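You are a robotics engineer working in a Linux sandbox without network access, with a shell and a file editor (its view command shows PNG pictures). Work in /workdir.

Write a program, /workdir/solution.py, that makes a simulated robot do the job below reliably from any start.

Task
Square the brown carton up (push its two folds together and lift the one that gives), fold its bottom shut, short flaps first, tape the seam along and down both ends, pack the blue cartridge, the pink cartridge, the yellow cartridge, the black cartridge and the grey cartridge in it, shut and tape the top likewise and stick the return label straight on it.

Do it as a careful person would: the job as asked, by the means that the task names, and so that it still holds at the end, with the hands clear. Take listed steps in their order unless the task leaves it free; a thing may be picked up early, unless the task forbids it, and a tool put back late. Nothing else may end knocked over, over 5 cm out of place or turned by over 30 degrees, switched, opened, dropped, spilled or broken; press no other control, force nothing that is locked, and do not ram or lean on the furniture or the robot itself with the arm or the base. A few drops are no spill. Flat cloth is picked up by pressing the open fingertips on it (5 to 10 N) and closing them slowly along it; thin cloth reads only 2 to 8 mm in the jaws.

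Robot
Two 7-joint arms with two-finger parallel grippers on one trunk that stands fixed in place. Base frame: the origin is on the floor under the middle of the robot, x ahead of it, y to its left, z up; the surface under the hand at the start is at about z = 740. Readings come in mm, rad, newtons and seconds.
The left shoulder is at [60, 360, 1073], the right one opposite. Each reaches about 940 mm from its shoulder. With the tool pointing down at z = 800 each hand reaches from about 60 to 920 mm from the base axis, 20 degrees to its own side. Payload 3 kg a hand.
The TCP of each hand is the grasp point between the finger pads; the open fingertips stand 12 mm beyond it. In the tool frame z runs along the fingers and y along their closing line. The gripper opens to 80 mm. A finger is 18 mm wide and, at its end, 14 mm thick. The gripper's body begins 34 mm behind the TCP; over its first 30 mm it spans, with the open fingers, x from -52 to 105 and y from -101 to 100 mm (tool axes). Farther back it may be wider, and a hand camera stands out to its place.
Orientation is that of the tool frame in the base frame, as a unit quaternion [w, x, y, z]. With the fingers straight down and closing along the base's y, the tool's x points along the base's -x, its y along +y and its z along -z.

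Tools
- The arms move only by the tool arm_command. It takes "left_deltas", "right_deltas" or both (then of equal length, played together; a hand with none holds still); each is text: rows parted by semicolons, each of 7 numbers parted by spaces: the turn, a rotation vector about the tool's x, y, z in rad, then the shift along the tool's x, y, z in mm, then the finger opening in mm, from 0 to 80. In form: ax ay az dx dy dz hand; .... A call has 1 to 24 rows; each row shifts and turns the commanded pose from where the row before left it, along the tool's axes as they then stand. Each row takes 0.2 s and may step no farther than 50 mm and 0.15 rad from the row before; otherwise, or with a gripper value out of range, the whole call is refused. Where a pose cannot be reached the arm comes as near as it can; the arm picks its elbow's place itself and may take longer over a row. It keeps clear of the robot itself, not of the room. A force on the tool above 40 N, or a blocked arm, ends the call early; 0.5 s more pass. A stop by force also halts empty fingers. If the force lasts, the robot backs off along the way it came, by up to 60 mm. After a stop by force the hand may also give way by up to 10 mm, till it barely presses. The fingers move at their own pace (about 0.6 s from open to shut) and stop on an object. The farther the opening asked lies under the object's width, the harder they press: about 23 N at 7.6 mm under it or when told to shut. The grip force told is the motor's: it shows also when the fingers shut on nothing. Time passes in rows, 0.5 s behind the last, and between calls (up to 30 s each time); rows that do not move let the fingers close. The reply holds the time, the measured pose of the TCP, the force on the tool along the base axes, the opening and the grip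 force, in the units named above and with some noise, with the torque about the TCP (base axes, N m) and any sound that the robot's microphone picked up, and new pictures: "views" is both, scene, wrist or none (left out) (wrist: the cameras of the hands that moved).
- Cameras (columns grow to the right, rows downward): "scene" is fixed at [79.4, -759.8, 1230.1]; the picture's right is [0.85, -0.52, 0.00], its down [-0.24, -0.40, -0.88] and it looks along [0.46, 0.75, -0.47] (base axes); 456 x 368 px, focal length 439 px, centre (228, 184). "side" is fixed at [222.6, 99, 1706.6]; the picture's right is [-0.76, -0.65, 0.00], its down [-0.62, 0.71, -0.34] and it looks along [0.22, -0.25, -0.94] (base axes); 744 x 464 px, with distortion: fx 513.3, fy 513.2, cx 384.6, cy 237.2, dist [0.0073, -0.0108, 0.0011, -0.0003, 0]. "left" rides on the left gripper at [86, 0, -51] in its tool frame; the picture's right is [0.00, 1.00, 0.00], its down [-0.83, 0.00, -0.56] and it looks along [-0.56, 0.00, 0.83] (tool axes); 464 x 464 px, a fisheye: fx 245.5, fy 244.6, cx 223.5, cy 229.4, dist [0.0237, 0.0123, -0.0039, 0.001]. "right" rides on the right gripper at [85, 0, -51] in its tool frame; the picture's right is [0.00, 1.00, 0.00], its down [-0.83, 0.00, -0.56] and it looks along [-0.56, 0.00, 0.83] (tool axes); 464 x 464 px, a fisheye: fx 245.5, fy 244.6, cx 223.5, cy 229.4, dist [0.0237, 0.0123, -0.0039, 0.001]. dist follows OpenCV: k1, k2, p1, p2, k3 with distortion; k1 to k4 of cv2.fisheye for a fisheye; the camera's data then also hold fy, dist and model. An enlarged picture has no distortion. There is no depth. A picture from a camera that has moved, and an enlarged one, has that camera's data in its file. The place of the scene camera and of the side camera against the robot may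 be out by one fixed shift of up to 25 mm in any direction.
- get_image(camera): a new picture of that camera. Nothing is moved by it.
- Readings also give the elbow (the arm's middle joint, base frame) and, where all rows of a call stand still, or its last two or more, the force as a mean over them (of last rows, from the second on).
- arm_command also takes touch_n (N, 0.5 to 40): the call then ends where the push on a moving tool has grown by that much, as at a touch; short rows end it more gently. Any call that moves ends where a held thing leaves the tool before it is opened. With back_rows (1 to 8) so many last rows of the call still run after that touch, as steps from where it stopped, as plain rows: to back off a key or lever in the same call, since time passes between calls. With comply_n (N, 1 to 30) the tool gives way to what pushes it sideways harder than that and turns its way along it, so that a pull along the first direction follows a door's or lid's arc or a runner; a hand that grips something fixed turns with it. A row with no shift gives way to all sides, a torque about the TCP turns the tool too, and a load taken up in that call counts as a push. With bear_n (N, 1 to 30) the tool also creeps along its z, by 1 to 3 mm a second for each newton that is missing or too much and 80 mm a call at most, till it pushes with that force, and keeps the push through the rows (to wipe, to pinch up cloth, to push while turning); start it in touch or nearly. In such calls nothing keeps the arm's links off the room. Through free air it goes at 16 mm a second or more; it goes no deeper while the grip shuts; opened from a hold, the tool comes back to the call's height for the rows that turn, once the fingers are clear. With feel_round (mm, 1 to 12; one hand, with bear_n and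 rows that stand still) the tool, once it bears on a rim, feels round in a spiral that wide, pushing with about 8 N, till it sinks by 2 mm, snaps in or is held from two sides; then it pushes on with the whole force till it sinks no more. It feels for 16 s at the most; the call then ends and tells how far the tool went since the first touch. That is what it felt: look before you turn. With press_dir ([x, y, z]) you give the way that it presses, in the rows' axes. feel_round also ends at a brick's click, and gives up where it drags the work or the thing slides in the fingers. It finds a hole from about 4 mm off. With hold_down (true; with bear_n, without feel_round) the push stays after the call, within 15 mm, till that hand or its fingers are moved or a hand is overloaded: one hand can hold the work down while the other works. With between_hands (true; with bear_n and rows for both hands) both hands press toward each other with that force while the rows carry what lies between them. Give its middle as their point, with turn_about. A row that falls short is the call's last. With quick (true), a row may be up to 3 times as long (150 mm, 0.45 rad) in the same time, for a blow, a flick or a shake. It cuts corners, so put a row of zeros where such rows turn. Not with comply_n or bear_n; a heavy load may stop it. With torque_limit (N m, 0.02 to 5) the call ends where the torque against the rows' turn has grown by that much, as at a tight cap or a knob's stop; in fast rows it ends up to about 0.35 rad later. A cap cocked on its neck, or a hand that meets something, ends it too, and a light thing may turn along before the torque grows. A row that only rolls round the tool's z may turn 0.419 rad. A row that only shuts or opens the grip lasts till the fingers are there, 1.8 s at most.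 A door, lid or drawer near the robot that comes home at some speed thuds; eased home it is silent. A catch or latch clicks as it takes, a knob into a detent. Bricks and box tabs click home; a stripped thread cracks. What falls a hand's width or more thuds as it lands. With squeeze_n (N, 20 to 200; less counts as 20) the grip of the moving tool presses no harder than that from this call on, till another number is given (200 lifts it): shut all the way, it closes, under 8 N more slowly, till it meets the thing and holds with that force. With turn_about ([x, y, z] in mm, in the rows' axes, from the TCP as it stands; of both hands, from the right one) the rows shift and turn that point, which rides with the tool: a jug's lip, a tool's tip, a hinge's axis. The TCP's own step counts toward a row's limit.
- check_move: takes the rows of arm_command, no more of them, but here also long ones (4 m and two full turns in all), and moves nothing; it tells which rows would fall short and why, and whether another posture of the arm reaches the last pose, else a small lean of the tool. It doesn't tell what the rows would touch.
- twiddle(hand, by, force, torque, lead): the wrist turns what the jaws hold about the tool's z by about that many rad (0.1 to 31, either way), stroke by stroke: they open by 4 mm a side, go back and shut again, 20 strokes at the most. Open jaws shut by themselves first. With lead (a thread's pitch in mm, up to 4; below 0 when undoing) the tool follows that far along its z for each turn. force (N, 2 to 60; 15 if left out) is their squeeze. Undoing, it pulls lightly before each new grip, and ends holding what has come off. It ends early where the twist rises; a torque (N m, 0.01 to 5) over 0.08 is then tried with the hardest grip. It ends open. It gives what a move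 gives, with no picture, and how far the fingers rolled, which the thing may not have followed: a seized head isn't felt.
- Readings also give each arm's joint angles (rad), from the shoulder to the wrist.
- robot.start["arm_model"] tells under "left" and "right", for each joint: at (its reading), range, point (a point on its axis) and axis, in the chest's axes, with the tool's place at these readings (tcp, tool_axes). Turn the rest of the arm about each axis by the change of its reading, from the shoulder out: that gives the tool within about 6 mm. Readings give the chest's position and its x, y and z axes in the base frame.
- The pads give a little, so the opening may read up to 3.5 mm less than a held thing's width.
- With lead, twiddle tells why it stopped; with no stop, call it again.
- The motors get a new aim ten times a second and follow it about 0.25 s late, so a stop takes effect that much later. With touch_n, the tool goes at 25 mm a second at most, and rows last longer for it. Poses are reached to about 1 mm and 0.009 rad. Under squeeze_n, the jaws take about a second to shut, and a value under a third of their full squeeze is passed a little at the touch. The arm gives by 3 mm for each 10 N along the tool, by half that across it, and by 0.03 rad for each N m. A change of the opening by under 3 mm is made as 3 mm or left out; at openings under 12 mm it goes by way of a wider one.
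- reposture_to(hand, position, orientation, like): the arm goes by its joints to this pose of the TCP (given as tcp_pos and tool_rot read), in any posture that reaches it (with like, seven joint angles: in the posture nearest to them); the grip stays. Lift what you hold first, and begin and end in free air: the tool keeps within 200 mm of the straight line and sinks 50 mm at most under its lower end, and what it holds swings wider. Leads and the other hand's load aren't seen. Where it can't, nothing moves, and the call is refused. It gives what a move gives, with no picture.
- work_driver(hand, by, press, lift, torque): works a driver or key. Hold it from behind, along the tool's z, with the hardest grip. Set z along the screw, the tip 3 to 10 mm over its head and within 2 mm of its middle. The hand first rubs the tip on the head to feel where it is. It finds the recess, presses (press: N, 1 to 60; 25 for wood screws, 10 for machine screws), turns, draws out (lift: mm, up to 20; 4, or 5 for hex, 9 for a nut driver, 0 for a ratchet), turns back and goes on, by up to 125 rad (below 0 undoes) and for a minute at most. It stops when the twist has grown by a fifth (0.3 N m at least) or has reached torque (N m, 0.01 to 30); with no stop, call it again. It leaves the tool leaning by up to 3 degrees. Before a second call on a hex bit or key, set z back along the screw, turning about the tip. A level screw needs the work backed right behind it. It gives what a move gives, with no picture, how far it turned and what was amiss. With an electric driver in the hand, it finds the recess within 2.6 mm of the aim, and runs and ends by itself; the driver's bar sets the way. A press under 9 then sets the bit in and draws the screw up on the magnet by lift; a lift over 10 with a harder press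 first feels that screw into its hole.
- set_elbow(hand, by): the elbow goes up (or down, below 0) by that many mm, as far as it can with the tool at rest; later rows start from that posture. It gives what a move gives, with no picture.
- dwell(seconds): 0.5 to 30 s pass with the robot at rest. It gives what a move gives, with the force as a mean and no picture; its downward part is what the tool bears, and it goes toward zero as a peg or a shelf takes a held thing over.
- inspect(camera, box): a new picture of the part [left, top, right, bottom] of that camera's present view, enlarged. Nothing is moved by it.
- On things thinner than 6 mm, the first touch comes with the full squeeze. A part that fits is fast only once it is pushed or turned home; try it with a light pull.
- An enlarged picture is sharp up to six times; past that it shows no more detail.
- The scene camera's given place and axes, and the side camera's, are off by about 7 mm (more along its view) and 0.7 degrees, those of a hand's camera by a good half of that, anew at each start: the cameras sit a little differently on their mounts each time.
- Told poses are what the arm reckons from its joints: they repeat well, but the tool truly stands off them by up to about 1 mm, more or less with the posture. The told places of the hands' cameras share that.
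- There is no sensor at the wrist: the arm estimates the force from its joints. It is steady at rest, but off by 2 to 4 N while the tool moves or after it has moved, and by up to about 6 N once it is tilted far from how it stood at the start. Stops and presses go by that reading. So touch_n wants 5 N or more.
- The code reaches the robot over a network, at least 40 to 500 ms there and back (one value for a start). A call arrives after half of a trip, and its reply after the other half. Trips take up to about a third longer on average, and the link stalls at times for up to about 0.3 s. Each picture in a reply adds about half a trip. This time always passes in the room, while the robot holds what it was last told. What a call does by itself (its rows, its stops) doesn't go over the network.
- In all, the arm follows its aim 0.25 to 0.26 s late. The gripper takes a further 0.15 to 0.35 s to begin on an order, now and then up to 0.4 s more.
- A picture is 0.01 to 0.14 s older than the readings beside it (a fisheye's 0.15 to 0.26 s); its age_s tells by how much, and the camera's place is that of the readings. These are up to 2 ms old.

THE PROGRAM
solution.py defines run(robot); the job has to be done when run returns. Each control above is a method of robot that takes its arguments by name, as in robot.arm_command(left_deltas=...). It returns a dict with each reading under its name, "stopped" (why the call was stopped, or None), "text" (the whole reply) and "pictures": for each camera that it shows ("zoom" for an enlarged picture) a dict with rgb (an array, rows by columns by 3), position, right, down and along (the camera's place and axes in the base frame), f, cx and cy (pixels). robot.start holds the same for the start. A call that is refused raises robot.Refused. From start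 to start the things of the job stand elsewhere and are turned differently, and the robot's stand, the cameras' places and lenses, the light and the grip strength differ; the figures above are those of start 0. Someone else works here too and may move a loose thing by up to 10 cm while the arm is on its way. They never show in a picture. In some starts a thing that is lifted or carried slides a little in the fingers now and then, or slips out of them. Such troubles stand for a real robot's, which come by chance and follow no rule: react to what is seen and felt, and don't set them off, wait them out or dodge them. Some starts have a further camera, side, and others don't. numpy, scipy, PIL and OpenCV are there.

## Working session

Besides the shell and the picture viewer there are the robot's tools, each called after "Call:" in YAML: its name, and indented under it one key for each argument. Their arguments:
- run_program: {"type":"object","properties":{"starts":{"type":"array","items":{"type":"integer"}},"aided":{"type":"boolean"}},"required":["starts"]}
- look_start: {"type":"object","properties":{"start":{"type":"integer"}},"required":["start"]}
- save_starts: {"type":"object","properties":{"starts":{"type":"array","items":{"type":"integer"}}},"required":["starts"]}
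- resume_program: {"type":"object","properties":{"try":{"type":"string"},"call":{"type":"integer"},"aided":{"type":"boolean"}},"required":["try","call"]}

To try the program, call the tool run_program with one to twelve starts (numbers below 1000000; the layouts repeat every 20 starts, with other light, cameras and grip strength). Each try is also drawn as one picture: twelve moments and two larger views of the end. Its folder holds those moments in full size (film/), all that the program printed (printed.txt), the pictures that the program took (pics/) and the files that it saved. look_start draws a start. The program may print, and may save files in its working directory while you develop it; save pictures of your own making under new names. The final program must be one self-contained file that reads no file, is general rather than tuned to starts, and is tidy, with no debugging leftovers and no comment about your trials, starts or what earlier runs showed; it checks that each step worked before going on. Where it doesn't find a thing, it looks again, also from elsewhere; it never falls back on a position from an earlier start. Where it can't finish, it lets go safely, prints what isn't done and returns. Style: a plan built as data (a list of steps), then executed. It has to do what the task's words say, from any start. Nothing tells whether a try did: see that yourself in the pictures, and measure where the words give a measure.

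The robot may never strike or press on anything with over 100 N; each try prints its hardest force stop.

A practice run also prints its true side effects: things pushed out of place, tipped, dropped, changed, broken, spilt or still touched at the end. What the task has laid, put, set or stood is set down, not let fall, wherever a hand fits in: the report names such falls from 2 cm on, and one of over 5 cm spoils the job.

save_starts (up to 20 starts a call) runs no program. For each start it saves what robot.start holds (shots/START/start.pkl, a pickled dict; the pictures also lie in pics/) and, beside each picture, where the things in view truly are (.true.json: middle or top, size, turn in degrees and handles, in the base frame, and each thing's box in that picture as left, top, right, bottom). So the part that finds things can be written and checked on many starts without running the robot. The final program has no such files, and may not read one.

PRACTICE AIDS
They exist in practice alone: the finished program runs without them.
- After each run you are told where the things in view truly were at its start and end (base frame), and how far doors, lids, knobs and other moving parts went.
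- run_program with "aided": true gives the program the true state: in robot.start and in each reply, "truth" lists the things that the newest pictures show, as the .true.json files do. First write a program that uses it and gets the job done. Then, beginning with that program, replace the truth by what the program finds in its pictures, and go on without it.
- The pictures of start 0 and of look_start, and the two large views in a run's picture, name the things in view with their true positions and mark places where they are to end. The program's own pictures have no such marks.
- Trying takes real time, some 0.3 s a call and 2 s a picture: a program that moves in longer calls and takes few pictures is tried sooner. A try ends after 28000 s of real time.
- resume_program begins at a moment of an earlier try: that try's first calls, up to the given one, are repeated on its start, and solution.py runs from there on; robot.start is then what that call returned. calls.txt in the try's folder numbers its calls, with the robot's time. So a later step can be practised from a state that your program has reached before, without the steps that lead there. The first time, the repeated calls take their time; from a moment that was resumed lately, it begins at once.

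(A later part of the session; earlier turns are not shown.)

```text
start 79: the program ran to its end; ended at 1414 s after 592 calls; force stops 0; side effects: none; picture: runs/114_start79/film.png
truly, at the start (base frame, mm): brown carton middle [474.0, -150.0, 742.0], turned -109.0 degrees; blue cartridge middle [345.0, 83.0, 764.0], turned -92.0 degrees; brown carton inside top [432.0, -136.0, 818.0], turned -109.0 degrees; pink cartridge middle [401.0, 80.0, 764.0], turned -97.0 degrees; yellow cartridge middle [457.0, 76.0, 764.0], turned -93.0 degrees; black cartridge middle [512.0, 72.0, 764.0], turned -91.0 degrees; grey cartridge middle [568.0, 68.0, 764.0], turned -96.0 degrees; return label middle [422.0, 231.0, 815.0], turned -95.0 degrees; brown carton left top flap middle [566.0, -144.0, 748.0], turned to 0.0 degrees (shut 90.0, open 0.0); brown carton front top flap middle [559.0, -178.0, 742.0], turned to 0.0 degrees (shut 90.0, open 0.0); carton leaflet middle [801.0, -194.0, 873.0], turned -95.0 degrees; brown carton left wall middle [486.0, -117.0, 748.0], turned to 2.0 degrees (shut 90.0, open 0.0); brown carton back top flap middle [511.0, -320.0, 751.0], turned to 0.0 degrees (shut 90.0, open 0.0); label feeder middle [455.0, 228.0, 777.0], turned -95.0 degrees; brown carton left bottom flap middle [405.0, -89.0, 748.0], turned to 0.0 degrees (shut 90.0, open 0.0); brown carton back wall middle [427.0, -292.0, 751.0], turned to 178.0 degrees (shut 90.0, open 0.0)
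truly, at the end (base frame, mm): brown carton middle [510.0, -247.0, 792.0], turned -107.0 degrees; blue cartridge middle [382.0, -211.0, 765.0], turned -107.0 degrees; brown carton inside top [437.0, -225.0, 748.0], turned -107.0 degrees; pink cartridge middle [497.0, -242.0, 767.0], turned -107.0 degrees; yellow cartridge middle [473.0, -236.0, 767.0], turned -107.0 degrees; black cartridge middle [451.0, -228.0, 765.0], turned -107.0 degrees; grey cartridge middle [427.0, -223.0, 767.0], turned -107.0 degrees; return label middle [398.0, -209.0, 845.0], turned 163.0 degrees; label feeder middle [455.0, 228.0, 777.0], turned -95.0 degrees; green tape gun middle [505.0, -524.0, 769.0], turned -6.0 degrees; green two-by-four brick middle [551.0, 650.0, 752.0], turned 91.0 degrees; blue two-by-two brick middle [611.0, 633.0, 752.0], turned -92.0 degrees; brown carton right top flap middle [413.0, -298.0, 839.0], turned to 89.9 degrees (shut 90.0, open 0.0); brown carton right wall middle [404.0, -335.0, 792.0], turned to 87.6 degrees (shut 90.0, open 0.0)
truly, parts that move: brown carton left top flap turns from 90 (shut) to 0 (open) degrees: 0 at the start, 0 to 150.8 on the way, 90.1 at the end; brown carton front top flap turns from 90 (shut) to 0 (open) degrees: 0 at the start, -131 to 90.3 on the way, 90 at the end; brown carton left wall turns from 90 (shut) to 0 (open) degrees: 2 at the start, 2 to 97.1 on the way, 87.6 at the end; brown carton back top flap turns from 90 (shut) to 0 (open) degrees: 0 at the start, -154.9 to 90.3 on the way, 90.2 at the end; brown carton left bottom flap turns from 90 (shut) to 0 (open) degrees: 0 at the start, 0 to 149.2 on the way, 89.7 at the end; brown carton back wall turns from 90 (shut) to 0 (open) degrees: 178 at the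 start, 45.1 to 178 on the way, 92.4 at the end; brown carton right bottom flap turns from 90 (shut) to 0 (open) degrees: -0 at the start, -0 to 149.4 on the way, 89.7 at the end; brown carton back bottom flap turns from 90 (shut) to 0 (open) degrees: 0 at the start, -2.1 to 90.3 on the way, 90 at the end
D ([422.0, 231.0, 815.0])
    549 label (423 230 -5) err 0.7 -0.5 0.0
   555 l [382 234 840] F[ 6  0 12] g1.9/33  
   558 l [ 401 -190 1000] F[2 3 2] g0.2/33 RP 
   560 l [ 407 -170  870] F[1 1 8] g0.2/33  
   561 l [ 407 -170  870] F[0 1 8] g0.2/32  
   564 r [ 386 -244  860] F[ 1  1 11] g30.2  
   566 l [ 419 -131  896] F[3 3 2] g8.4  
#25 press_label @570 t1360
    576 label (399 -209 -107) err 0.1 0.8 0.5
    589 label (399 -209 -107) err 0.1 0.8 0.5
#26 finish @589 t1408
LEFT 0
                                                                                                                                                                                                                                                                                                                                                                                                                                                                                                                                                                                                                                                                                                                                                                                                                                                                                                                                                                                                                                                                                                                                                                                                                                                                                                                                                                                                                                                                                                                                                                                                                                                                     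                                                                                                                                                                                                                                                                                                                                                                                                           
END t1413

start 81: the program ran to its end; ended at 1489 s after 676 calls; force stops 0; side effects: none; picture: runs/114_start81/film.png
truly, at the start (base frame, mm): brown carton middle [486.0, -236.0, 742.0], turned -95.0 degrees; blue cartridge middle [367.0, -19.0, 764.0], turned -90.0 degrees; brown carton inside top [442.0, -232.0, 818.0], turned -95.0 degrees; pink cartridge middle [422.0, -22.0, 764.0], turned -95.0 degrees; yellow cartridge middle [478.0, -24.0, 764.0], turned -91.0 degrees; black cartridge middle [535.0, -26.0, 764.0], turned -89.0 degrees; grey cartridge middle [590.0, -29.0, 764.0], turned -94.0 degrees; return label middle [462.0, 137.0, 815.0], turned -78.0 degrees; label feeder middle [495.0, 144.0, 777.0], turned -78.0 degrees; brown carton left wall middle [490.0, -201.0, 748.0], turned to 2.0 degrees (shut 90.0, open 0.0); brown carton left bottom flap middle [405.0, -194.0, 748.0], turned to 0.0 degrees (shut 90.0, open 0.0); brown carton front bottom flap middle [398.0, -228.0, 742.0], turned to 0.0 degrees (shut 90.0, open 0.0); brown carton back wall middle [472.0, -386.0, 751.0], turned to 178.0 degrees (shut 90.0, open 0.0); brown carton back bottom flap middle [384.0, -377.0, 751.0], turned to 0.0 degrees (shut 90.0, open 0.0); cartridge tray middle [478.0, -24.0, 747.0], turned -92.0 degrees; brown carton left top flap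 middle [574.0, -209.0, 748.0], turned to 0.0 degrees (shut 90.0, open 0.0)
truly, at the end (base frame, mm): brown carton middle [508.0, -350.0, 792.0], turned -112.0 degrees; blue cartridge middle [383.0, -297.0, 766.0], turned 68.0 degrees; brown carton inside top [437.0, -321.0, 748.0], turned -112.0 degrees; pink cartridge middle [491.0, -348.0, 767.0], turned 68.0 degrees; yellow cartridge middle [468.0, -341.0, 765.0], turned 68.0 degrees; black cartridge middle [446.0, -332.0, 765.0], turned 68.0 degrees; grey cartridge middle [422.0, -325.0, 765.0], turned 68.0 degrees; return label middle [397.0, -301.0, 845.0], turned 158.0 degrees; green tape gun middle [445.0, -664.0, 769.0], turned 14.0 degrees; brown carton right top flap middle [406.0, -392.0, 839.0], turned to 89.9 degrees (shut 90.0, open 0.0); brown carton right wall middle [393.0, -428.0, 792.0], turned to 87.5 degrees (shut 90.0, open 0.0); green two-by-four brick middle [551.0, 550.0, 752.0], turned 91.0 degrees; blue two-by-two brick middle [611.0, 533.0, 752.0], turned -92.0 degrees; label feeder middle [495.0, 144.0, 777.0], turned -78.0 degrees; brown carton front top flap middle [473.0, -336.0, 843.0], turned to 90.1 degrees (shut 90.0, open 0.0); black two-by-four building plate middle [682.0, 519.0, 745.0], turned -89.0 degrees
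truly, parts that move: brown carton left wall turns from 90 (shut) to 0 (open) degrees: 2 at the start, 2 to 135 on the way, 87.5 at the end; brown carton left bottom flap turns from 90 (shut) to 0 (open) degrees: 0 at the start, 0 to 150.3 on the way, 89.7 at the end; brown carton front bottom flap turns from 90 (shut) to 0 (open) degrees: 0 at the start, 0 to 90.3 on the way, 90 at the end; brown carton back wall turns from 90 (shut) to 0 (open) degrees: 178 at the start, 45 to 178 on the way, 92.5 at the end; brown carton back bottom flap turns from 90 (shut) to 0 (open) degrees: 0 at the start, -2.1 to 90.3 on the way, 90 at the end; brown carton left top flap turns from 90 (shut) to 0 (open) degrees: 0 at the start, 0 to 147.5 on the way, 89.9 at the end; brown carton front top flap turns from 90 (shut) to 0 (open) degrees: 0 at the start, -142.8 to 90.3 on the way, 90.1 at the end; brown carton right wall turns from 90 (shut) to 0 (open) degrees: 2 at the start, 2 to 135 on the way, 87.5 at the end
645 r [ 384 -334  860] F[-2  1 13] g29.8  
   646 l [ 413 -261  870] F[ 1  0 -5] g8.4  
   647 l [ 428 -227  896] F[ 0  0 -4] g8.4  
   648 l [ 457 -152 1055] F[ 0  0 -5] g8.4  
#25 press_label @651 t1435
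   652 l [ 457 -153 1070] F[ 0 -1 -4] g8.4  
    658 label (397 -301 -112) err -0.1 0.5 -0.1
    671 label (398 -301 -112) err -0.6 0.5 -0.1
#26 finish @671 t1484
LEFT 0
                                                                                                                                                                                                                                                                                                                                                                                                                                                                                                                                                                                                                                                                                                                                                                                                                                                                                                                                                                                                                                                                                                                                                                                                                                                                                                                                                                                                                                                                                                                                                                                                                                                                                                                                                                                                                                                                                                                                                                                                                                                                                
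END t1488 [(16, 'the fingers met something on their way down'), (20, 'stopped in row 13 (right hand): the held thing lef')]

start 85: the program ran to its end; ended at 1399 s after 630 calls; force stops 0; side effects: none; picture: runs/114_start85/film.png
truly, at the start (base frame, mm): brown carton middle [534.0, -313.0, 742.0], turned -93.0 degrees; blue cartridge middle [394.0, -69.0, 764.0], turned -87.0 degrees; brown carton inside top [489.0, -310.0, 818.0], turned -93.0 degrees; pink cartridge middle [450.0, -68.0, 764.0], turned -92.0 degrees; yellow cartridge middle [506.0, -68.0, 764.0], turned -88.0 degrees; black cartridge middle [562.0, -67.0, 764.0], turned -86.0 degrees; grey cartridge middle [618.0, -66.0, 764.0], turned -91.0 degrees; return label middle [452.0, 94.0, 815.0], turned -101.0 degrees; brown carton front bottom flap middle [445.0, -308.0, 742.0], turned to 0.0 degrees (shut 90.0, open 0.0); brown carton left bottom flap middle [451.0, -273.0, 748.0], turned to 0.0 degrees (shut 90.0, open 0.0); brown carton back bottom flap middle [436.0, -457.0, 751.0], turned to 0.0 degrees (shut 90.0, open 0.0); brown carton left wall middle [536.0, -278.0, 748.0], turned to 2.0 degrees (shut 90.0, open 0.0); brown carton back wall middle [525.0, -462.0, 751.0], turned to 178.0 degrees (shut 90.0, open 0.0); label feeder middle [485.0, 87.0, 777.0], turned -101.0 degrees; brown carton left top flap middle [621.0, -283.0, 748.0], turned to 0.0 degrees (shut 90.0, open 0.0); brown carton front top flap middle [622.0, -318.0, 742.0], turned to 0.0 degrees (shut 90.0, open 0.0)
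truly, at the end (base frame, mm): brown carton middle [505.0, -397.0, 792.0], turned -114.0 degrees; blue cartridge middle [381.0, -346.0, 767.0], turned 65.0 degrees; pink cartridge middle [489.0, -393.0, 765.0], turned 66.0 degrees; yellow cartridge middle [467.0, -384.0, 767.0], turned 66.0 degrees; black cartridge middle [445.0, -374.0, 765.0], turned 66.0 degrees; grey cartridge middle [423.0, -364.0, 765.0], turned 66.0 degrees; return label middle [399.0, -341.0, 845.0], turned 156.0 degrees; brown carton right top flap middle [404.0, -433.0, 839.0], turned to 90.6 degrees (shut 90.0, open 0.0); brown carton right wall middle [389.0, -468.0, 792.0], turned to 89.2 degrees (shut 90.0, open 0.0); green tape gun middle [512.0, -693.0, 769.0], turned -27.0 degrees; brown carton front top flap middle [470.0, -381.0, 843.0], turned to 90.0 degrees (shut 90.0, open 0.0); green two-by-four brick middle [601.0, 500.0, 752.0], turned 91.0 degrees; brown carton back top flap middle [399.0, -351.0, 843.0], turned to 90.3 degrees (shut 90.0, open 0.0); blue two-by-two brick middle [661.0, 483.0, 752.0], turned -92.0 degrees; black two-by-four building plate middle [732.0, 469.0, 745.0], turned -89.0 degrees; brown carton back wall middle [364.0, -335.0, 792.0], turned to 90.8 degrees (shut 90.0, open 0.0)
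truly, parts that move: brown carton front bottom flap turns from 90 (shut) to 0 (open) degrees: 0 at the start, 0 to 90.3 on the way, 90 at the end; brown carton left bottom flap turns from 90 (shut) to 0 (open) degrees: 0 at the start, 0 to 145.8 on the way, 89.7 at the end; brown carton back bottom flap turns from 90 (shut) to 0 (open) degrees: 0 at the start, -2 to 90.3 on the way, 90 at the end; brown carton left wall turns from 90 (shut) to 0 (open) degrees: 2 at the start, 2 to 100.7 on the way, 89.2 at the end; brown carton back wall turns from 90 (shut) to 0 (open) degrees: 178 at the start, 45 to 178 on the way, 90.8 at the end; brown carton left top flap turns from 90 (shut) to 0 (open) degrees: 0 at the start, 0 to 150.7 on the way, 91.1 at the end; brown carton front top flap turns from 90 (shut) to 0 (open) degrees: 0 at the start, -143.9 to 90.4 on the way, 90 at the end; brown carton back top flap turns from 90 (shut) to 0 (open) degrees: 0 at the start, -136.4 to 90.4 on the way, 90.3 at the end
.0, 94.0, 815.0])
    582 label (453 93 -11) err 1.4 -1.0 0.0
   587 l [410 101 826] F[-3  1 -3] g14.4  
   588 l [415 100 841] F[10 -2  6] g2.0/31  
   593 l [ 415 -303  869] F[-2  2  5] g0.2/30  
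   594 l [ 415 -303  869] F[-2  2  4] g0.2/30  
   597 r [ 384 -374  860] F[-1 -1 12] g29.8  
#25 press_label @603 t1346
    609 label (399 -341 -114) err -0.2 0.4 0.2
    622 label (400 -341 -114) err -0.2 0.9 0.2
#26 finish @622 t1394
LEFT 0
                                                                                                                                                                                                                                                                                                                                                                                                                                                                                                                                                                                                                                                                                                                                                                                                                                                                                                                                                                                                                                                                                                                                                                                                                                                                                                                                                                                                                                                                                                                                                                                                                                                                                                                                                                                                                                                                                                                                                                                                                                                                                
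END t1398 [(19, 'the left hand fell short of its pose')]
```

```bash
cd /workdir; wc -l src/*.py; cat g3_norm.txt | tail -30; ls runs 2>/dev/null | tail -15; ls
```

```text
   179 src/a_base.py
   224 src/b_arms.py
   720 src/c_eyes.py
   233 src/d_poses.py
   640 src/e_job.py
    32 src/f_run.py
    17 src/t_truth.py
   133 src/z_dev.py
  2178 total
99 cpu 5.3
black 90 in reach 10 good 10 [0.83 0.87 0.95 1.01] | wrong in reach [] | wrong out 8 [0.51, 0.4, 0.39, 0.39, 0.38, 0.32]
grey 200 in reach 42 good 42 [0.62 0.74 0.99 1.3 ] | wrong in reach [] | wrong out 0 []
grey 90 in reach 16 good 16 [0.83 0.99 1.05 1.25] | wrong in reach [] | wrong out 21 [0.7, 0.62, 0.5, 0.46, 0.44, 0.43]

real	9m39.380s
user	8m46.985s
sys	0m3.105s
112_start61
112_start65
113_start38
114_start64
114_start69
114_start72
114_start73
114_start74
114_start75
114_start76
114_start77
114_start78
114_start79
114_start81
114_start85
ag1.py
ag2.py
bev.py
bik.py
build.py
bx.sh
cart_cases.pkl
cd1.py
cd2.py
cd3.py
dr.sh
dr1.py
dr2.py
e1.py
e2.py
e3.py
e4.py
e5.py
e6.py
ed.py
fl1.py
g1.py
g2.py
g3.py
g3_base.pkl
g3_chip.pkl
g3_chip2.pkl
g3_norm.pkl
g3_norm.txt
g4.py
g5.py
gv.py
kin.py
last.sh
lb1.py
leaflets.pkl
lg.sh
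lib0.py
lr1.py
lr2.py
lr3.py
lr4.py
lz.sh
m.png
mock.py
mont.py
mounts.pkl
mounts2.pkl
o1.py
o10.py
o11.py
o2.py
o3.py
o4.py
o5.py
o6.py
o7.py
o8.py
o9.py
off.py
old
p1.py
p2.py
p3.py
p4.py
pics
pk1.py
pk2.py
pk3.py
pk4.py
pl.sh
rl.py
runs
scan1.py
scan2.py
shots
slips.py
solution.py
src
start0
sv.py
t1.py
t10.py
t11.py
t12.py
t13.py
t2.py
t3.py
t4.py
t5.py
t6.py
t7.py
t8.py
t9.py
tf.sh
tri.py
v
ve.py
w1.py
w1.sh
x1.py
x17a.py
x17b.py
x17c.py
xdrop.py
xdrop2.py
xr1.py
```

```bash
cd /workdir; cat lg.sh pl.sh tf.sh; cat src/f_run.py; cat src/b_arms.py
```

```text
#!/bin/bash
# lg.sh RUN FROM TO [f]  : log between step headers; f keeps the force lines
f=$(ls -d runs/$1* | head -1)/printed.txt
sed -n "/^#$2 /,/^#$3 /p" $f | sed 's/ g[0-9.]*\( \|$\)/&/g; s/  */ /g; s/\[ /[/g; s/the force on the tool passed its limit at/LIMIT/; s/ (the readings are.*//' | cut -c1-150 | grep -v '^ *$' | if [ -z "$4" ]; then grep -v 'F\[' ; else cat; fi
#!/bin/bash
# pl.sh RUN FROMCALL TOCALL : printed lines between two call numbers
F='s/  */ /g; s/\[ /[/g; s/the force on the tool passed its limit at/LIMIT/; s/ (the readings are.*//; s/: the force on the tool changed by as much.*/ TOUCH/; s/; the commanded pose now.*//; s/stopped in row/row/; s/(right hand)//; s/(left hand)/(L)/'
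awk -v a=$2 -v b=$3 '$1 ~ /^[0-9]+$/ {n=$1} n>=a && n<=b' $(ls -d runs/$1* | head -1)/printed.txt | sed "$F" | cut -c1-140 | grep -v '^ *$'
# tf.sh RUN : force lines with the truth line after them
cat $(ls -d runs/$1* | head -1)/printed.txt | sed 's/  */ /g; s/\[ /[/g; s/\.0,/,/g; s/\.0\]/]/; s/the force on the tool passed its limit at/LIMIT/; s/ (the readings are.*//' | grep -v '^ *$' | awk '/^ T/{t=$0; next} {print $0, t; t=""}' | cut -c1-150


def carry_out(job, plan, index=0):
    """Go through the plan; after trouble let go and take it up again. Returns the steps that are not done."""
    failures, skipped = Counter(), []
    while index < len(plan):
        step = plan[index]
        try:
            step.action(job, *step.arguments)
            index += 1
        except (Trouble, job.arms.robot.Refused) as trouble:
            print('Could not %s: %s' % (step.name, trouble))
            failures[index] += 1
            for _ in range(3):
                try:
                    job.let_go()
                    break
                except (Trouble, job.arms.robot.Refused) as trouble:
                    print('While letting go: %s' % trouble)
            if failures[index] < ATTEMPTS:
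                index -= step.back
            elif step.needed:
                break
            else:
                skipped.append(step)
                index += 1
    return skipped + plan[index:]


def run(robot):
    left = carry_out(Job(robot), PLAN)
    print('Not done: ' + '; '.join(step.name for step in left) if left else 'The carton is packed, taped and labelled.')
# ------------------------------------------------------------------ arms

class Kinematics:
    """Chooses postures of one arm that stay away from its joint limits."""

    def __init__(self, model, chest):
        self.rest = np.array(model['at'])
        self.points = np.array(model['point']) + chest
        self.axes = np.array([unit(axis) for axis in model['axis']])
        self.tcp = np.array(model['tcp']) + chest
        self.tool = np.array(model['tool_axes']).T
        self.low, self.high = np.array(model['range']).T
        self.skew = np.array([np.cross(np.eye(3), axis) for axis in self.axes])

    def forward(self, q):
        """Tool position and orientation, joint points and joint axes for a stack of postures."""
        angle = (q - self.rest)[..., None, None]
        turns = np.eye(3) + np.sin(angle) * self.skew + (1 - np.cos(angle)) * (self.skew @ self.skew)
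        R, shift, points, directions = np.tile(np.eye(3), (len(q), 1, 1)), np.zeros((len(q), 3)), [], []
        for i, point in enumerate(self.points):
            points.append(R @ point + shift)
            directions.append(R @ self.axes[i])
            R = R @ turns[:, i]
            shift = points[-1] - R @ point
        return R @ self.tcp + shift, R @ self.tool, np.stack(points, 1), np.stack(directions, 1)

    def strain(self, q):
        """How awkward the postures are, and the gradient of that."""
        near = np.maximum(0, 0.6 - (q - self.low)) - np.maximum(0, 0.6 - (self.high - q))
        gradient = -6 * near
        gradient[:, 2] += 0.4 * q[:, 2]
        return 3 * (near ** 2).sum(1) + 0.2 * q[:, 2] ** 2, gradient

    def solve(self, pose, q, rounds):
        for k in range(rounds):
            p, R, points, directions = self.forward(q)
            error = np.c_[(pose.p - p) / 300, rotation_vector(pose.R @ R.transpose(0, 2, 1))]
            Jt = np.concatenate([np.cross(directions, p[:, None] - points) / 300, directions], 2)
            J = Jt.transpose(0, 2, 1)
            inverse = Jt @ np.linalg.inv(J @ Jt + 1e-3 * np.eye(6))
            step = inverse @ error[..., None]
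            if k < rounds - 4:
                step -= 0.25 * (np.eye(7) - inverse @ J) @ self.strain(q)[1][..., None]
            step = step[..., 0]
            step *= np.minimum(1, 0.4 / (np.abs(step).max(1, keepdims=True) + 1e-9))
            q = np.clip(q + step, self.low + 0.02, self.high - 0.02)
        return q, self.strain(q)[0] + 100 * np.linalg.norm(error, axis=1)

    def posture(self, poses):
        """The best posture in which to begin a path, and the worst strain along the path."""
        wrist = poses[0].point(-200 * Z) - self.points[0]
        swing = np.arctan2(wrist[1], wrist[0]) * self.axes[0, 2]
        seeds = [[swing, 0.3, 0, 2, bend, 1.2, roll] for bend in (-1.3, 0, 1.3) for roll in (-2.6, -0.8, 1.0)]
        first, worst = self.solve(poses[0], np.array(seeds), 40)
        q = first
        for pose in poses[1:]:
            q, strain = self.solve(pose, q, 16)
            worst = np.maximum(worst, strain)
        return first[worst.argmin()], worst.min()


class Arms:
    """Moves the hands through poses and keeps track of what they were told."""

    def __init__(self, robot):
        self.robot = robot
        self.reading = robot.start
        chest = np.array(robot.start['chest position'], float)
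        self.kinematics = {hand: Kinematics(robot.start['arm_model'][hand], chest) for hand in HANDS}
        self.aim = {hand: self.pose(hand) for hand in HANDS}

    def pose(self, hand):
        quaternion = np.roll(self.reading[hand + '_tool_rot'], -1)
        return Pose(np.array(self.reading[hand + '_tcp_pos'], float),
                    Rotation.from_quat(quaternion).as_matrix(), self.width(hand))

    def width(self, hand):
        return float(np.clip(self.reading[hand + '_grip_width'], 0, 80))

    def force(self, hand):
        return np.array(self.reading[hand + '_wrist_force'], float)

    def shoulder(self, hand):
        return self.kinematics[hand].points[0]

    def strain(self, **paths):
        return max(self.kinematics[hand].posture(path)[1] for hand, path in paths.items())

    def carrying_strain(self, hand, taking, putting):
        """The strain along two paths, plus how far the wrist has to unwind on its way from one to the other."""
        (first, strain), (second, more) = (self.kinematics[hand].posture(path) for path in (taking, putting))
        return strain + more + abs((second - first)[[4, 6]].sum())

    def rows(self, paths, step, swing):
        """Cut the paths into rows of equal count for all hands."""
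        rows = {hand: [] for hand in paths}
        now = {hand: self.aim[hand] for hand in paths}
        for goals in zip(*paths.values()):
            goals = dict(zip(paths, goals))
            turns = {hand: rotation_vector(now[hand].R.T @ goals[hand].R) for hand in paths}
            count = int(np.ceil(max(max(np.linalg.norm(goals[hand].p - now[hand].p) / step,
                                        np.linalg.norm(turns[hand]) / swing, 1) for hand in paths)))
            for hand, goal in goals.items():
                R, part = now[hand].R, turns[hand] / count
                for _ in range(count):
                    rows[hand].append([*part, *R.T @ (goal.p - now[hand].p) / count, goal.grip])
                    R = R @ Rotation.from_rotvec(part).as_matrix()
            now = goals
        return rows

    def move(self, step=40, swing=0.14, hold=0, touch=None, squeeze=None, slack=6, **paths):
        """Move one hand or both through poses. With touch, tell whether they met something."""
        paths = {hand: [path] if isinstance(path, Pose) else list(path) for hand, path in paths.items()}
        rows = self.rows(paths, step, swing)
        for hand, path in paths.items():
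            rows[hand] += [[0] * 6 + [path[-1].grip]] * hold
        options = {name: force for name, force in (('touch_n', touch), ('squeeze_n', squeeze)) if force}
        for i in range(0, len(rows[hand]), 24):
            text = {hand + '_deltas': ';'.join(' '.join('%.5f' % v for v in row) for row in rows[hand][i:i + 24])
                    for hand in paths}
            self.reading = self.robot.arm_command(views='none', **text, **options)
            if self.reading['stopped']:
                for hand in HANDS:
                    grip = rows[hand][i][-1] if hand in paths else self.aim[hand].grip
                    self.aim[hand] = self.pose(hand).opened(grip)
                require(touch and 'as much as was asked' in self.reading['stopped'], self.reading['stopped'])
                return True
        for hand, path in paths.items():
            self.aim[hand] = path[-1]
        short = [hand for hand in paths if self.shortfall(hand) > slack]
        require(not short, 'the %s hand fell short of its pose' % ' and the '.join(short))
        return False

    def shortfall(self, hand):
        """How far a hand is from its aim, beyond what it gives under load. Its aim follows if it is far."""
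        pose, aim = self.pose(hand), self.aim[hand]
        give = np.linalg.norm(self.force(hand))
        miss = max(np.linalg.norm(pose.p - aim.p) - 0.5 * give,
                   75 * np.linalg.norm(rotation_vector(pose.R.T @ aim.R)) - 0.25 * give)
        if miss > 6:
            self.aim[hand] = pose.opened(aim.grip)
        return miss

    def shift(self, shift, *hands, **options):
        return self.move(**{hand: self.aim[hand].moved(shift) for hand in hands}, **options)

    def wait(self, seconds):
        self.reading = self.robot.dwell(seconds=seconds)

    def grip(self, hand, opening, squeeze=None):
        self.move(**{hand: self.aim[hand].opened(opening)}, hold=4, squeeze=squeeze)
        return self.width(hand)

    def within_reach(self, hand, pose):
        """The pose, drawn toward the shoulder as far as it has to be for the arm to reach it with ease."""
        for _ in range(40):
            arm = pose.point(-WRIST[0] * Z) - self.shoulder(hand)
            along = arm @ pose.R[:, 2]
            if np.hypot(along, np.sqrt(arm @ arm - along ** 2) - WRIST[1]) < REACH:
                break
            pose = pose.moved(-5 * unit(arm * [1, 1, 0]))
        return pose

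    def climb(self, hand, pose, height):
        """The way up from a pose to a height."""
        return [self.within_reach(hand, pose.raised(z)) for z in np.linspace(pose.p[2], height, 5)[1:]]

    def rise(self, *hands, height=SAFE):
        low = {hand: self.climb(hand, self.aim[hand], height) for hand in hands if self.aim[hand].p[2] < height - 1}
        if low:
            self.move(**low, step=48, slack=80)

    def swing_to(self, hand, pose, posture):
        """Go by the joints to a pose, in a posture like the given one. Tell whether there is a way."""
        quaternion = np.roll(Rotation.from_matrix(pose.R).as_quat(), 1)
        grip = self.aim[hand].grip
        try:
            self.reading = self.robot.reposture_to(hand=hand, position=pose.p.tolist(),
                                                   orientation=quaternion.tolist(), like=posture.tolist())
        except self.robot.Refused:
            return False
        if self.reading['stopped']:
            self.aim[hand] = self.pose(hand).opened(grip)
            raise Trouble(self.reading['stopped'])
        self.aim[hand] = pose.opened(grip)
        return self.shortfall(hand) <= 6

    def swing_level(self, hand, pose, posture, cuts=2):
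        """Swing to a pose; where the hand would stray or sink on the way, make two swings of it."""
        kinematics, start = self.kinematics[hand], self.aim[hand].p
        halfway = (posture + self.reading[hand + '_joint angles'])[None] / 2
        p, R = (part[0] for part in kinematics.forward(halfway)[:2])
        middle = (start + pose.p) / 2
        if not cuts or np.linalg.norm(p - middle) < 160 and p[2] > min(start[2], pose.p[2]) - 35:
            return self.swing_to(hand, pose, posture)
        stop = self.within_reach(hand, Pose(p + (middle - p) / 3, R, 0).raised(middle[2]))
        self.swing_level(hand, stop, kinematics.solve(stop, halfway, 4)[0][0], cuts - 1)
        return self.swing_level(hand, pose, posture, cuts - 1)

    def travel(self, hand, pose, then):
        """Swing to a pose in a posture that suits the poses that follow."""
        posture, _ = self.kinematics[hand].posture([pose, *then[::max(1, len(then) // 8)], then[-1]])
        return self.swing_level(hand, pose, posture)

    def bring(self, height=SAFE, **paths):
        """Bring the hands through free air to the beginnings of their paths, but no lower than height."""
        self.rise(*paths, height=height)
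        goals = {hand: self.within_reach(hand, path[0].raised(height)) for hand, path in paths.items()}
        waiting = list(paths)
        for aside in (0, 0, 80, 80, 160, 160):
            waiting = [hand for hand in waiting
                       if not self.travel(hand, goals[hand].moved(-SIDE[hand] * aside * Y), paths[hand])]
        if any(np.linalg.norm(self.aim[hand].p - goal.p) > 1 for hand, goal in goals.items()):
            self.move(**goals, slack=20 if waiting else 60)

    def approach(self, height=SAFE, **paths):
        """Bring the hands over the beginnings of their paths and down onto them."""
        self.bring(height, **paths)
        self.move(**{hand: self.climb(hand, path[0], height)[-2::-1] + path[:1] for hand, path in paths.items()},
                  step=30, hold=1)

    def park(self, *hands):
        homes = {hand: Pose(PARKED[hand], axes(-Z, -X), self.aim[hand].grip) for hand in hands}
        self.bring(**{hand: [home] for hand, home in homes.items() if np.linalg.norm(self.aim[hand].p - home.p) > 1})
```

```bash
cd /workdir; sed -n 1,330p src/e_job.py
```

```text
# ------------------------------------------------------------------ the job

class Job:
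    """The steps of the job. Each looks before it acts and checks afterwards; each may be tried again."""

    def __init__(self, robot):
        self.arms = Arms(robot)
        self.eyes = Eyes(robot, self.arms)
        self.carton = None          # as it was seen last
        self.seen = None            # the arms' reading at that time
        self.hopes = []             # what it may have become since
        self.put_back = None        # how to get rid of what a hand holds
        self.gun = None             # where the gun lies, if that is known
        self.grasp = GUN_GRASP      # the right hand in the gun's frame
        self.loose = {}             # the cartridges that are still to be packed, by colour
        self.shown = {}             # how much of each colour the carton showed before that cartridge was taken
        self.misses = []            # pinches that did not work
        self.rows = {-1: 0, 1: 0}   # widths of the cartridges along the two long walls
        self.gap = {-1: WIDTH / 2, 1: WIDTH / 2}        # how far the room between them reaches toward each wall

    def look(self):
        if self.seen is not self.arms.reading:
            self.carton = self.eyes.carton([*self.hopes, self.carton], self.gun)
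            self.seen, self.hopes = self.arms.reading, []
        return self.carton

    def let_go(self):
        """Set down what is held and take both hands up and away."""
        arms = self.arms
        put_back, self.put_back = self.put_back, None
        if put_back:
            put_back()
        for hand in HANDS:
            if arms.aim[hand].grip < 12:
                arms.grip(hand, arms.width(hand) + 14)
        arms.rise(*HANDS)
        arms.park(*HANDS)

    def part_hands(self):
        left, right = (self.arms.aim[hand] for hand in HANDS)
        apart = 22 * unit((left.p - right.p) * [1, 1, 0])
        self.arms.move(left=left.moved(apart), right=right.moved(-apart), step=6, slack=30)

    def around(self, colour):
        """The things that stand near a cartridge."""
        return [feeder_block(self.feeder)] + [other for name, other in self.loose.items() if other and name != colour]

    def note_cartridge(self, views, colour, spot, reach, least=0.55):
        cartridge = match_cartridge(views, colour, spot, reach, self.around(colour), least)
        self.loose[colour] = cartridge or self.loose[colour]
        return cartridge and Place(*cartridge.p[:2], 0)

    def find_cartridge(self, colour):
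        """Find a cartridge, and see how those next to it lie. If it is lost, a fainter likeness will do."""
        def match(views, spot):
            for name, other in self.loose.items():
                if name != colour and other and spot.distance(Place(*other.p)) < 95:
                    self.note_cartridge(views, name, Place(*other.p[:2], 0), 30)
            return self.note_cartridge(views, colour, spot, 90, least)

        guess, least = (Place(*self.loose[colour].p[:2], 0), 0.55) if self.loose[colour] else (self.tray, 0.45)
        self.loose[colour] = None
        self.eyes.find(colour + ' cartridge', self.packer, guess,
                       lambda spot: from_above(self.packer, spot), match, near=45)

    def survey(self):
        views = self.eyes.survey()
        flat = Carton(Place(550, -250, -90), None, 1, 0, 0, 0, 0)
        middle = rough_place(views['right'][1::2], brown, lambda place: flat.centred(place).shape(),
                             flat.place, TABLE + 8, 420, range(-180, 0, 6))
        self.carton = flat.centred(middle)
        self.feeder = rough_place(views['left'], navy, lambda place: [feeder_block(place).corners()],
                                  Place(550, 200, 0), TABLE + 50, 320, range(-45, 45, 6))
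        bright = [rough_place(views['left'][-1:], ink, cartridge_shape, Place(550, 50, 0), TABLE + 40, 320,
                              range(-180, 0, 15)) for ink in (blue, pink, yellow)]
        self.tray = Place(*np.median(bright, 0)[:2], 0)
        self.loose = dict.fromkeys(COLOURS)
        row = [self.note_cartridge(views['left'][1::2], colour, self.tray, 200) for colour in COLOURS]
        require(sum(map(bool, row)) > 2, 'the cartridges are not to be seen')
        self.gun = match_gun(views['right'][-1], Place(middle.x, middle.y - 330, 0)) or self.eyes.gun(middle).place
        self.gun_home = self.gun
        self.left_limit = min(place.y for place in row if place) - 58
        right_limit = max(self.gun.at(u, w)[1] + radius for u, w, radius in GUN_OUTLINE)
        edge = table_edge(views['right'][-1], middle)
        spot = max(edge.x + 135, 435), self.left_limit - 240
        self.spot = Place(*spot, 0.6 * yaw_of(spot) - 90)
        self.flat_spot = Place(self.spot.x, (self.left_limit + right_limit) / 2 + 5, -90)
        self.packer = 'left' if self.spot.distance(Place(*self.arms.shoulder('left'))) < 750 else 'right'

    def centre_flat(self):
        arms, flat, goal = self.arms, self.look().middle, self.flat_spot
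        self.hopes = [self.carton.centred(goal)]
        way = [pressing_flat(flat.toward(goal, share), -2.5) for share in np.linspace(0, 1, 6)]
        arms.approach(**by_hand([pressing_flat(flat, 15), *way]))
        arms.move(**way[0], step=4, hold=2)
        arms.move(**by_hand(way[1:]), step=15, swing=0.05)
        arms.move(**pressing_flat(goal, 60))
        require(self.look().middle.near(goal, 12, 6), 'the flat carton did not slide along')

    def square(self):
        arms, flat = self.arms, self.look().place.shifted(WIDTH / 2)
        if self.carton.shear > 15:
            return
        self.hopes = [self.carton._replace(shear=30).centred(flat)]
        squeezes = {2: 23, 7: 23, 12: 20, 20: 14, 30: 10, 40: 7, 50: 6, 60: 5, 70: 5, 80: 5}
        opening = [between_folds(flat, angle, squeeze) for angle, squeeze in squeezes.items()]

        def ease_off():
            """Follow the card as it springs back, so that the raised fold stays where it is."""
            rise = arms.aim['right'].p[2] - TABLE
            angles = [angle for angle in (70, 60, 50, 40, 32, 25) if WIDTH * sin(angle) < rise] or [2]
            arms.move(**by_hand([between_folds(flat, angle, 0) for angle in angles]), step=10)
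            arms.move(**between_folds(flat, angles[-1], -16))

        arms.approach(**by_hand([between_folds(flat, 2, -13), *opening]))
        self.put_back = ease_off
        arms.move(**opening[0], step=3, hold=2)
        arms.move(**opening[1], step=2, hold=1)
        arms.move(**by_hand(opening[2:]), step=6, hold=2)
        self.put_back = None
        ease_off()
        require(self.look().shear > 15, 'the fold did not give')

    def overfold(self):
        """Fold the walls well past square, since the card springs back."""
        arms, tube = self.arms, self.look()
        if tube.shear > 72:
            return

        def crease(angle):
            return fold_line(angle) - WIDTH * cos(angle)

        here, low = tube.place.shifted(LENGTH / 2 - crease(tube.shear)), tube.shear - 5
        flat = here.shifted(min(0, (self.flat_spot.at() - here.at()) @ here.u))      # clear of the gun
        self.hopes = [tube._replace(place=flat.shifted(crease(85) + 10 - LENGTH / 2), shear=82)]
        places = {angle: here.toward(flat, (angle - low) / (85 - low)) for angle in sweep(low, 85, 8)}
        rising = [{'left': backstop(place, angle, 5 * cos(angle)), 'right': astride_fold(place, crease(angle), angle)}
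                  for angle, place in places.items()]
        presses = {92: 6, 100: 6, 110: 5.5, 120: 4, 128: 2, 135: 0}
        over = [astride_fold(flat, crease(85), angle, press) for angle, press in presses.items()]
        presses = {120: 1, 110: 3, 100: 4, 90: 4, 84: 1}
        back = [astride_fold(flat, crease(85) + 10, angle, press) for angle, press in presses.items()]
        start = {'left': backstop(here, low, -10), 'right': astride_fold(here, crease(low), low, wider=22)}
        arms.approach(left=[start['left'].moved(Z * 40), rising[-1]['left']],
                      right=[start['right'].moved(Z * 50), *over])
        arms.move(**start, step=10)
        arms.move(**by_hand(rising[:1] * 3))
        arms.move(**by_hand(rising), step=5, hold=1)
        arms.move(right=astride_fold(flat, crease(85), 85, 6), step=3, hold=1)
        arms.shift(flat.u * -12, 'left', step=4)
        arms.shift(flat.u * -110 + Z * 200, 'left')
        arms.move(right=over, step=5)
        arms.wait(4)
        arms.move(right=back, step=6, hold=2)
        arms.shift(Z * 15 + flat.u * 8, 'right', step=3)
        require(self.look().shear > 72, 'the walls sprang back')

    def stand_up(self):
        if self.look().rim:
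            return
        self.slide_to(Place(self.spot.x, min(-210, self.left_limit - 140), -90))
        arms, tube = self.arms, self.carton
        goal = self.spot if self.packer == 'left' else tube.middle
        self.hopes = [tube._replace(place=goal, rim=RIM_INVERTED)]
        pinch, way = standing_up(tube.place, tube.shear, goal, 'left', 20)
        ready = pinch.moved(-45 * pinch.R[:, 2]).opened(40)

        def set_down():
            arms.shift(Z * -40, 'left', step=3, touch=6)
            arms.grip('left', 30)
            arms.shift(-30 * arms.aim['left'].R[:, 2], 'left')

        arms.park('right')
        arms.approach(left=[ready, *way])
        self.put_back = set_down
        arms.move(left=pinch.opened(40), step=12)
        require(1.5 < arms.grip('left', 0) < 6, 'the flap is not between the fingers')
        arms.move(left=way, step=25, swing=0.1)
        self.put_back = None
        set_down()
        require(self.look().rim, 'the carton does not stand')

    def fold_short(self):
        self.slide_to(self.spot)
        arms, (box, rim, shear) = self.arms, self.carton[:3]
        self.hopes = [self.carton.with_flaps(short=88)]
        way = [on_short_flaps(box, rim, np.interp(angle, [30, 90], [shear, 90]), angle) for angle in sweep(0, 156, 8)]
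        arms.approach(**by_hand([on_short_flaps(box, rim, shear, 0, gap=20), *way]))
        arms.move(**by_hand(way), step=8)
        arms.wait(6)
        arms.move(**by_hand(way[:7:-1]), step=12)
        carton = self.look()
        require(min(carton.left, carton.right) > 40, 'a short flap stands up again')

    def fold_long(self):
        self.slide_to(self.spot)
        arms, carton = self.arms, self.carton
        box, rim, start = carton.place, carton.rim, min(carton.near, carton.far)
        self.hopes = [carton.with_flaps(long=38)]
        way = [on_long_flaps(box, rim, angle) for angle in sweep(start, 99, 8)]
        arms.approach(**by_hand([on_long_flaps(box, rim, start, gap=15), *way]))
        arms.move(**by_hand(way), step=7)
        arms.wait(10)
        arms.move(**by_hand([on_long_flaps(box, rim, angle) for angle in sweep(90, 15, 10)]), step=12)
        carton = self.look()
        require(min(carton.near, carton.far) > 22, 'a long flap stands up again')

    def working_yaw(self, point):
        """How the gun has to face when it hangs head down at a point, for its butt to clear the arm."""
        offset = point - self.arms.shoulder('right')
        return yaw_of(offset) - np.interp(np.hypot(*offset[:2]), [370, 430, 480, 530, 580], [55, 64, 73, 95, 115])

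    def taping_place(self):
        """Where the carton has to stand for the right arm to run the gun over it and down both ends."""
        place = self.spot._replace(y=np.clip(-330, self.gun_home.at(54)[1] + 258, self.left_limit - 140))
        return place._replace(yaw=self.working_yaw(place.at()) - 90)

    def slide_to(self, goal):
        """Slide and turn the carton on the table between both hands, unless it is there already."""
        arms, carton = self.arms, self.look()
        slack = 22 if carton.rim else 35        # lying, it gives between the hands and lags behind
        if carton.middle.near(goal, slack, 7):
            return
        self.hopes = [carton.centred(goal)]
        height = carton.rim - 26 if carton.rim else TABLE + CARD + 0.8 * WIDTH * sin(carton.shear)
        offset = 0 if carton.rim else 0.3 * WIDTH * cos(carton.shear)
        places = [carton.middle.toward(goal, share).shifted(offset) for share in np.linspace(0, 1, 9)]
        flaps = {True: min(carton.left, carton.right), False: min(carton.near, carton.far)}
        tilts = {ends: 42 if carton.rim and angle < 25 else 15 for ends, angle in flaps.items()
                 if ends or carton.rim and angle > 25}
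        ways = {ends: [squeezing(place, height, -2.5, ends, tilt) for place in places] for ends, tilt in tilts.items()}
        ends = min(ways, key=lambda ends: arms.strain(**by_hand(ways[ends][::4])))
        arms.approach(**by_hand([squeezing(places[0], height, 18, ends, tilts[ends]), *ways[ends]]))
        self.put_back = self.part_hands
        arms.move(**ways[ends][0], step=5, hold=2)
        arms.move(**by_hand(ways[ends]), step=20, swing=0.1, hold=2)
        self.put_back = None
        arms.move(**squeezing(places[-1], height, 20, ends, tilts[ends]), step=6)
        require(self.look().middle.near(goal, slack, 7), 'the carton did not slide along')

    def close_on_gun(self, pinch, squeeze=200):
        """Go down along the fingers to a pinch, whose opening is the width that they are to meet, and shut them."""
        arms, opening = self.arms, pinch.grip + 23
        require(not arms.move(right=pinch.opened(opening), step=5, touch=8), 'the fingers met something on their way')
        require(abs(arms.grip('right', 0, squeeze) - pinch.grip) < 5, 'the gun is not between the fingers')

    def release_gun(self):
        arms = self.arms
        arms.shift(Z * -50, 'right', step=3, touch=6)
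        arms.grip('right', min(80, arms.width('right') + 23))
        arms.shift(-60 * arms.aim['right'].R[:, 2], 'right', step=10)

    def carton_clearance(self, poses):
        carton = standing(self.carton.place, LENGTH + 2 * CARD, WIDTH + 2 * CARD, TABLE, self.carton.rim + 60)
        return min(carton.distances(hand_outline(pose)).min() for pose in poses)

    def easiest(self, paths):
        """Of the right hand's paths, in order of preference, the one that best keeps off its limits and the carton."""
        def drawback(path):
            away = self.arms.climb('right', path[-1].moved(-60 * path[-1].R[:, 2]), SAFE)
            return self.arms.strain(right=path + away) + 10 * (self.carton_clearance(path) < 8)

        return paths[np.argmin([drawback(path) + rank / 3 for rank, path in enumerate(paths)])]

    def fetch_gun(self):
        """Seek the gun and bring it a step nearer to lying in its place. Returns where it may lie then."""
        arms, home = self.arms, self.gun_home
        gun = self.eyes.gun(self.carton.place)
        if gun.lies_well() and gun.place.near(home, 45, 12):
            return gun.place
        pinch, ways = fetching(gun, home)
        (pinch,), way = self.easiest([[pinch.turned(Y, lean)] for lean in (0, 14, 28)]), self.easiest(ways)
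        if self.carton_clearance([pinch]) < 5:
            aside = Place(self.spot.x, self.left_limit - 130, -90)
            if not self.carton.place.near(aside, 22, 7):
                self.slide_to(aside)
                return None
            pinch, *way = (pose.turned(Z, 180) for pose in (pinch, *way))
            require(self.carton_clearance([pinch]) > 2, 'the gun lies too near the carton')
        high = SAFE + (180 if gun.rest in (OVERTURNED, ON_HEAD) else 40)
        up = arms.climb('right', pinch.opened(0), high)
        over = min((carrying(up[-1], arms.climb('right', way[0], high)[-1], turns) for turns in (0, -1, 1)),
                   key=lambda over: arms.strain(right=[pinch, *over]))

        def lay():
            if arms.grip('right', 0) > 10:
                arms.approach(high, right=way)
                arms.move(right=way[1:], step=12, swing=0.08)
                self.release_gun()

        arms.approach(right=[pinch.moved(-90 * pinch.R[:, 2]).opened(pinch.grip + 23), pinch, *over])
        self.close_on_gun(pinch, 24 if gun.rest == OVERTURNED else 200)     # it has to swing in the fingers
        self.put_back = lay
        arms.move(right=up + over, step=14, swing=0.06, slack=300)
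        lay()
        self.put_back = None
        return home

    def find_gun(self):
        """See just how the gun lies in its place. If it lies elsewhere or has fallen, fetch it first."""
        for _ in range(7):
            self.arms.park('left')
            guess, self.gun = self.gun, None
            if guess and guess.near(self.gun_home, 50, 15):
                view, = self.eyes.scan('right', [gun_lying(guess, GUN_GRASP, 170).opened(80)])
                self.gun = match_gun(view, guess)
                if self.gun and self.gun.near(guess, 15, 10) and self.gun.near(self.gun_home, 50, 15):
                    return
            else:
                self.gun = self.fetch_gun()
        raise Trouble('the gun does not lie in its place')

    def gun_way(self, place):
        aloft = self.taping_place().at(z=TABLE + 450) - Y * 260
        return gun_raising(place, self.grasp, aloft, self.working_yaw(aloft))

    def take_gun(self):
        arms = self.arms
        if not self.gun:
            self.find_gun()
        self.slide_to(self.taping_place())
        self.find_gun()
        require(self.carton.place.near(self.taping_place(), 22, 7), 'the carton had to make way for the gun')
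        arms.move(right=gun_lying(self.gun, GUN_GRASP, 50).opened(45))
        self.close_on_gun(gun_lying(self.gun, GUN_GRASP).opened(22))
        self.put_back, self.grasp = self.lay_gun_down, GUN_GRASP
        way, self.gun = self.gun_way(self.gun), None
        arms.move(right=way[0], step=6)
        arms.move(right=way[1:], step=14, swing=0.06, slack=100)
        require(self.gun_sits_well(), 'the gun has slipped')
```

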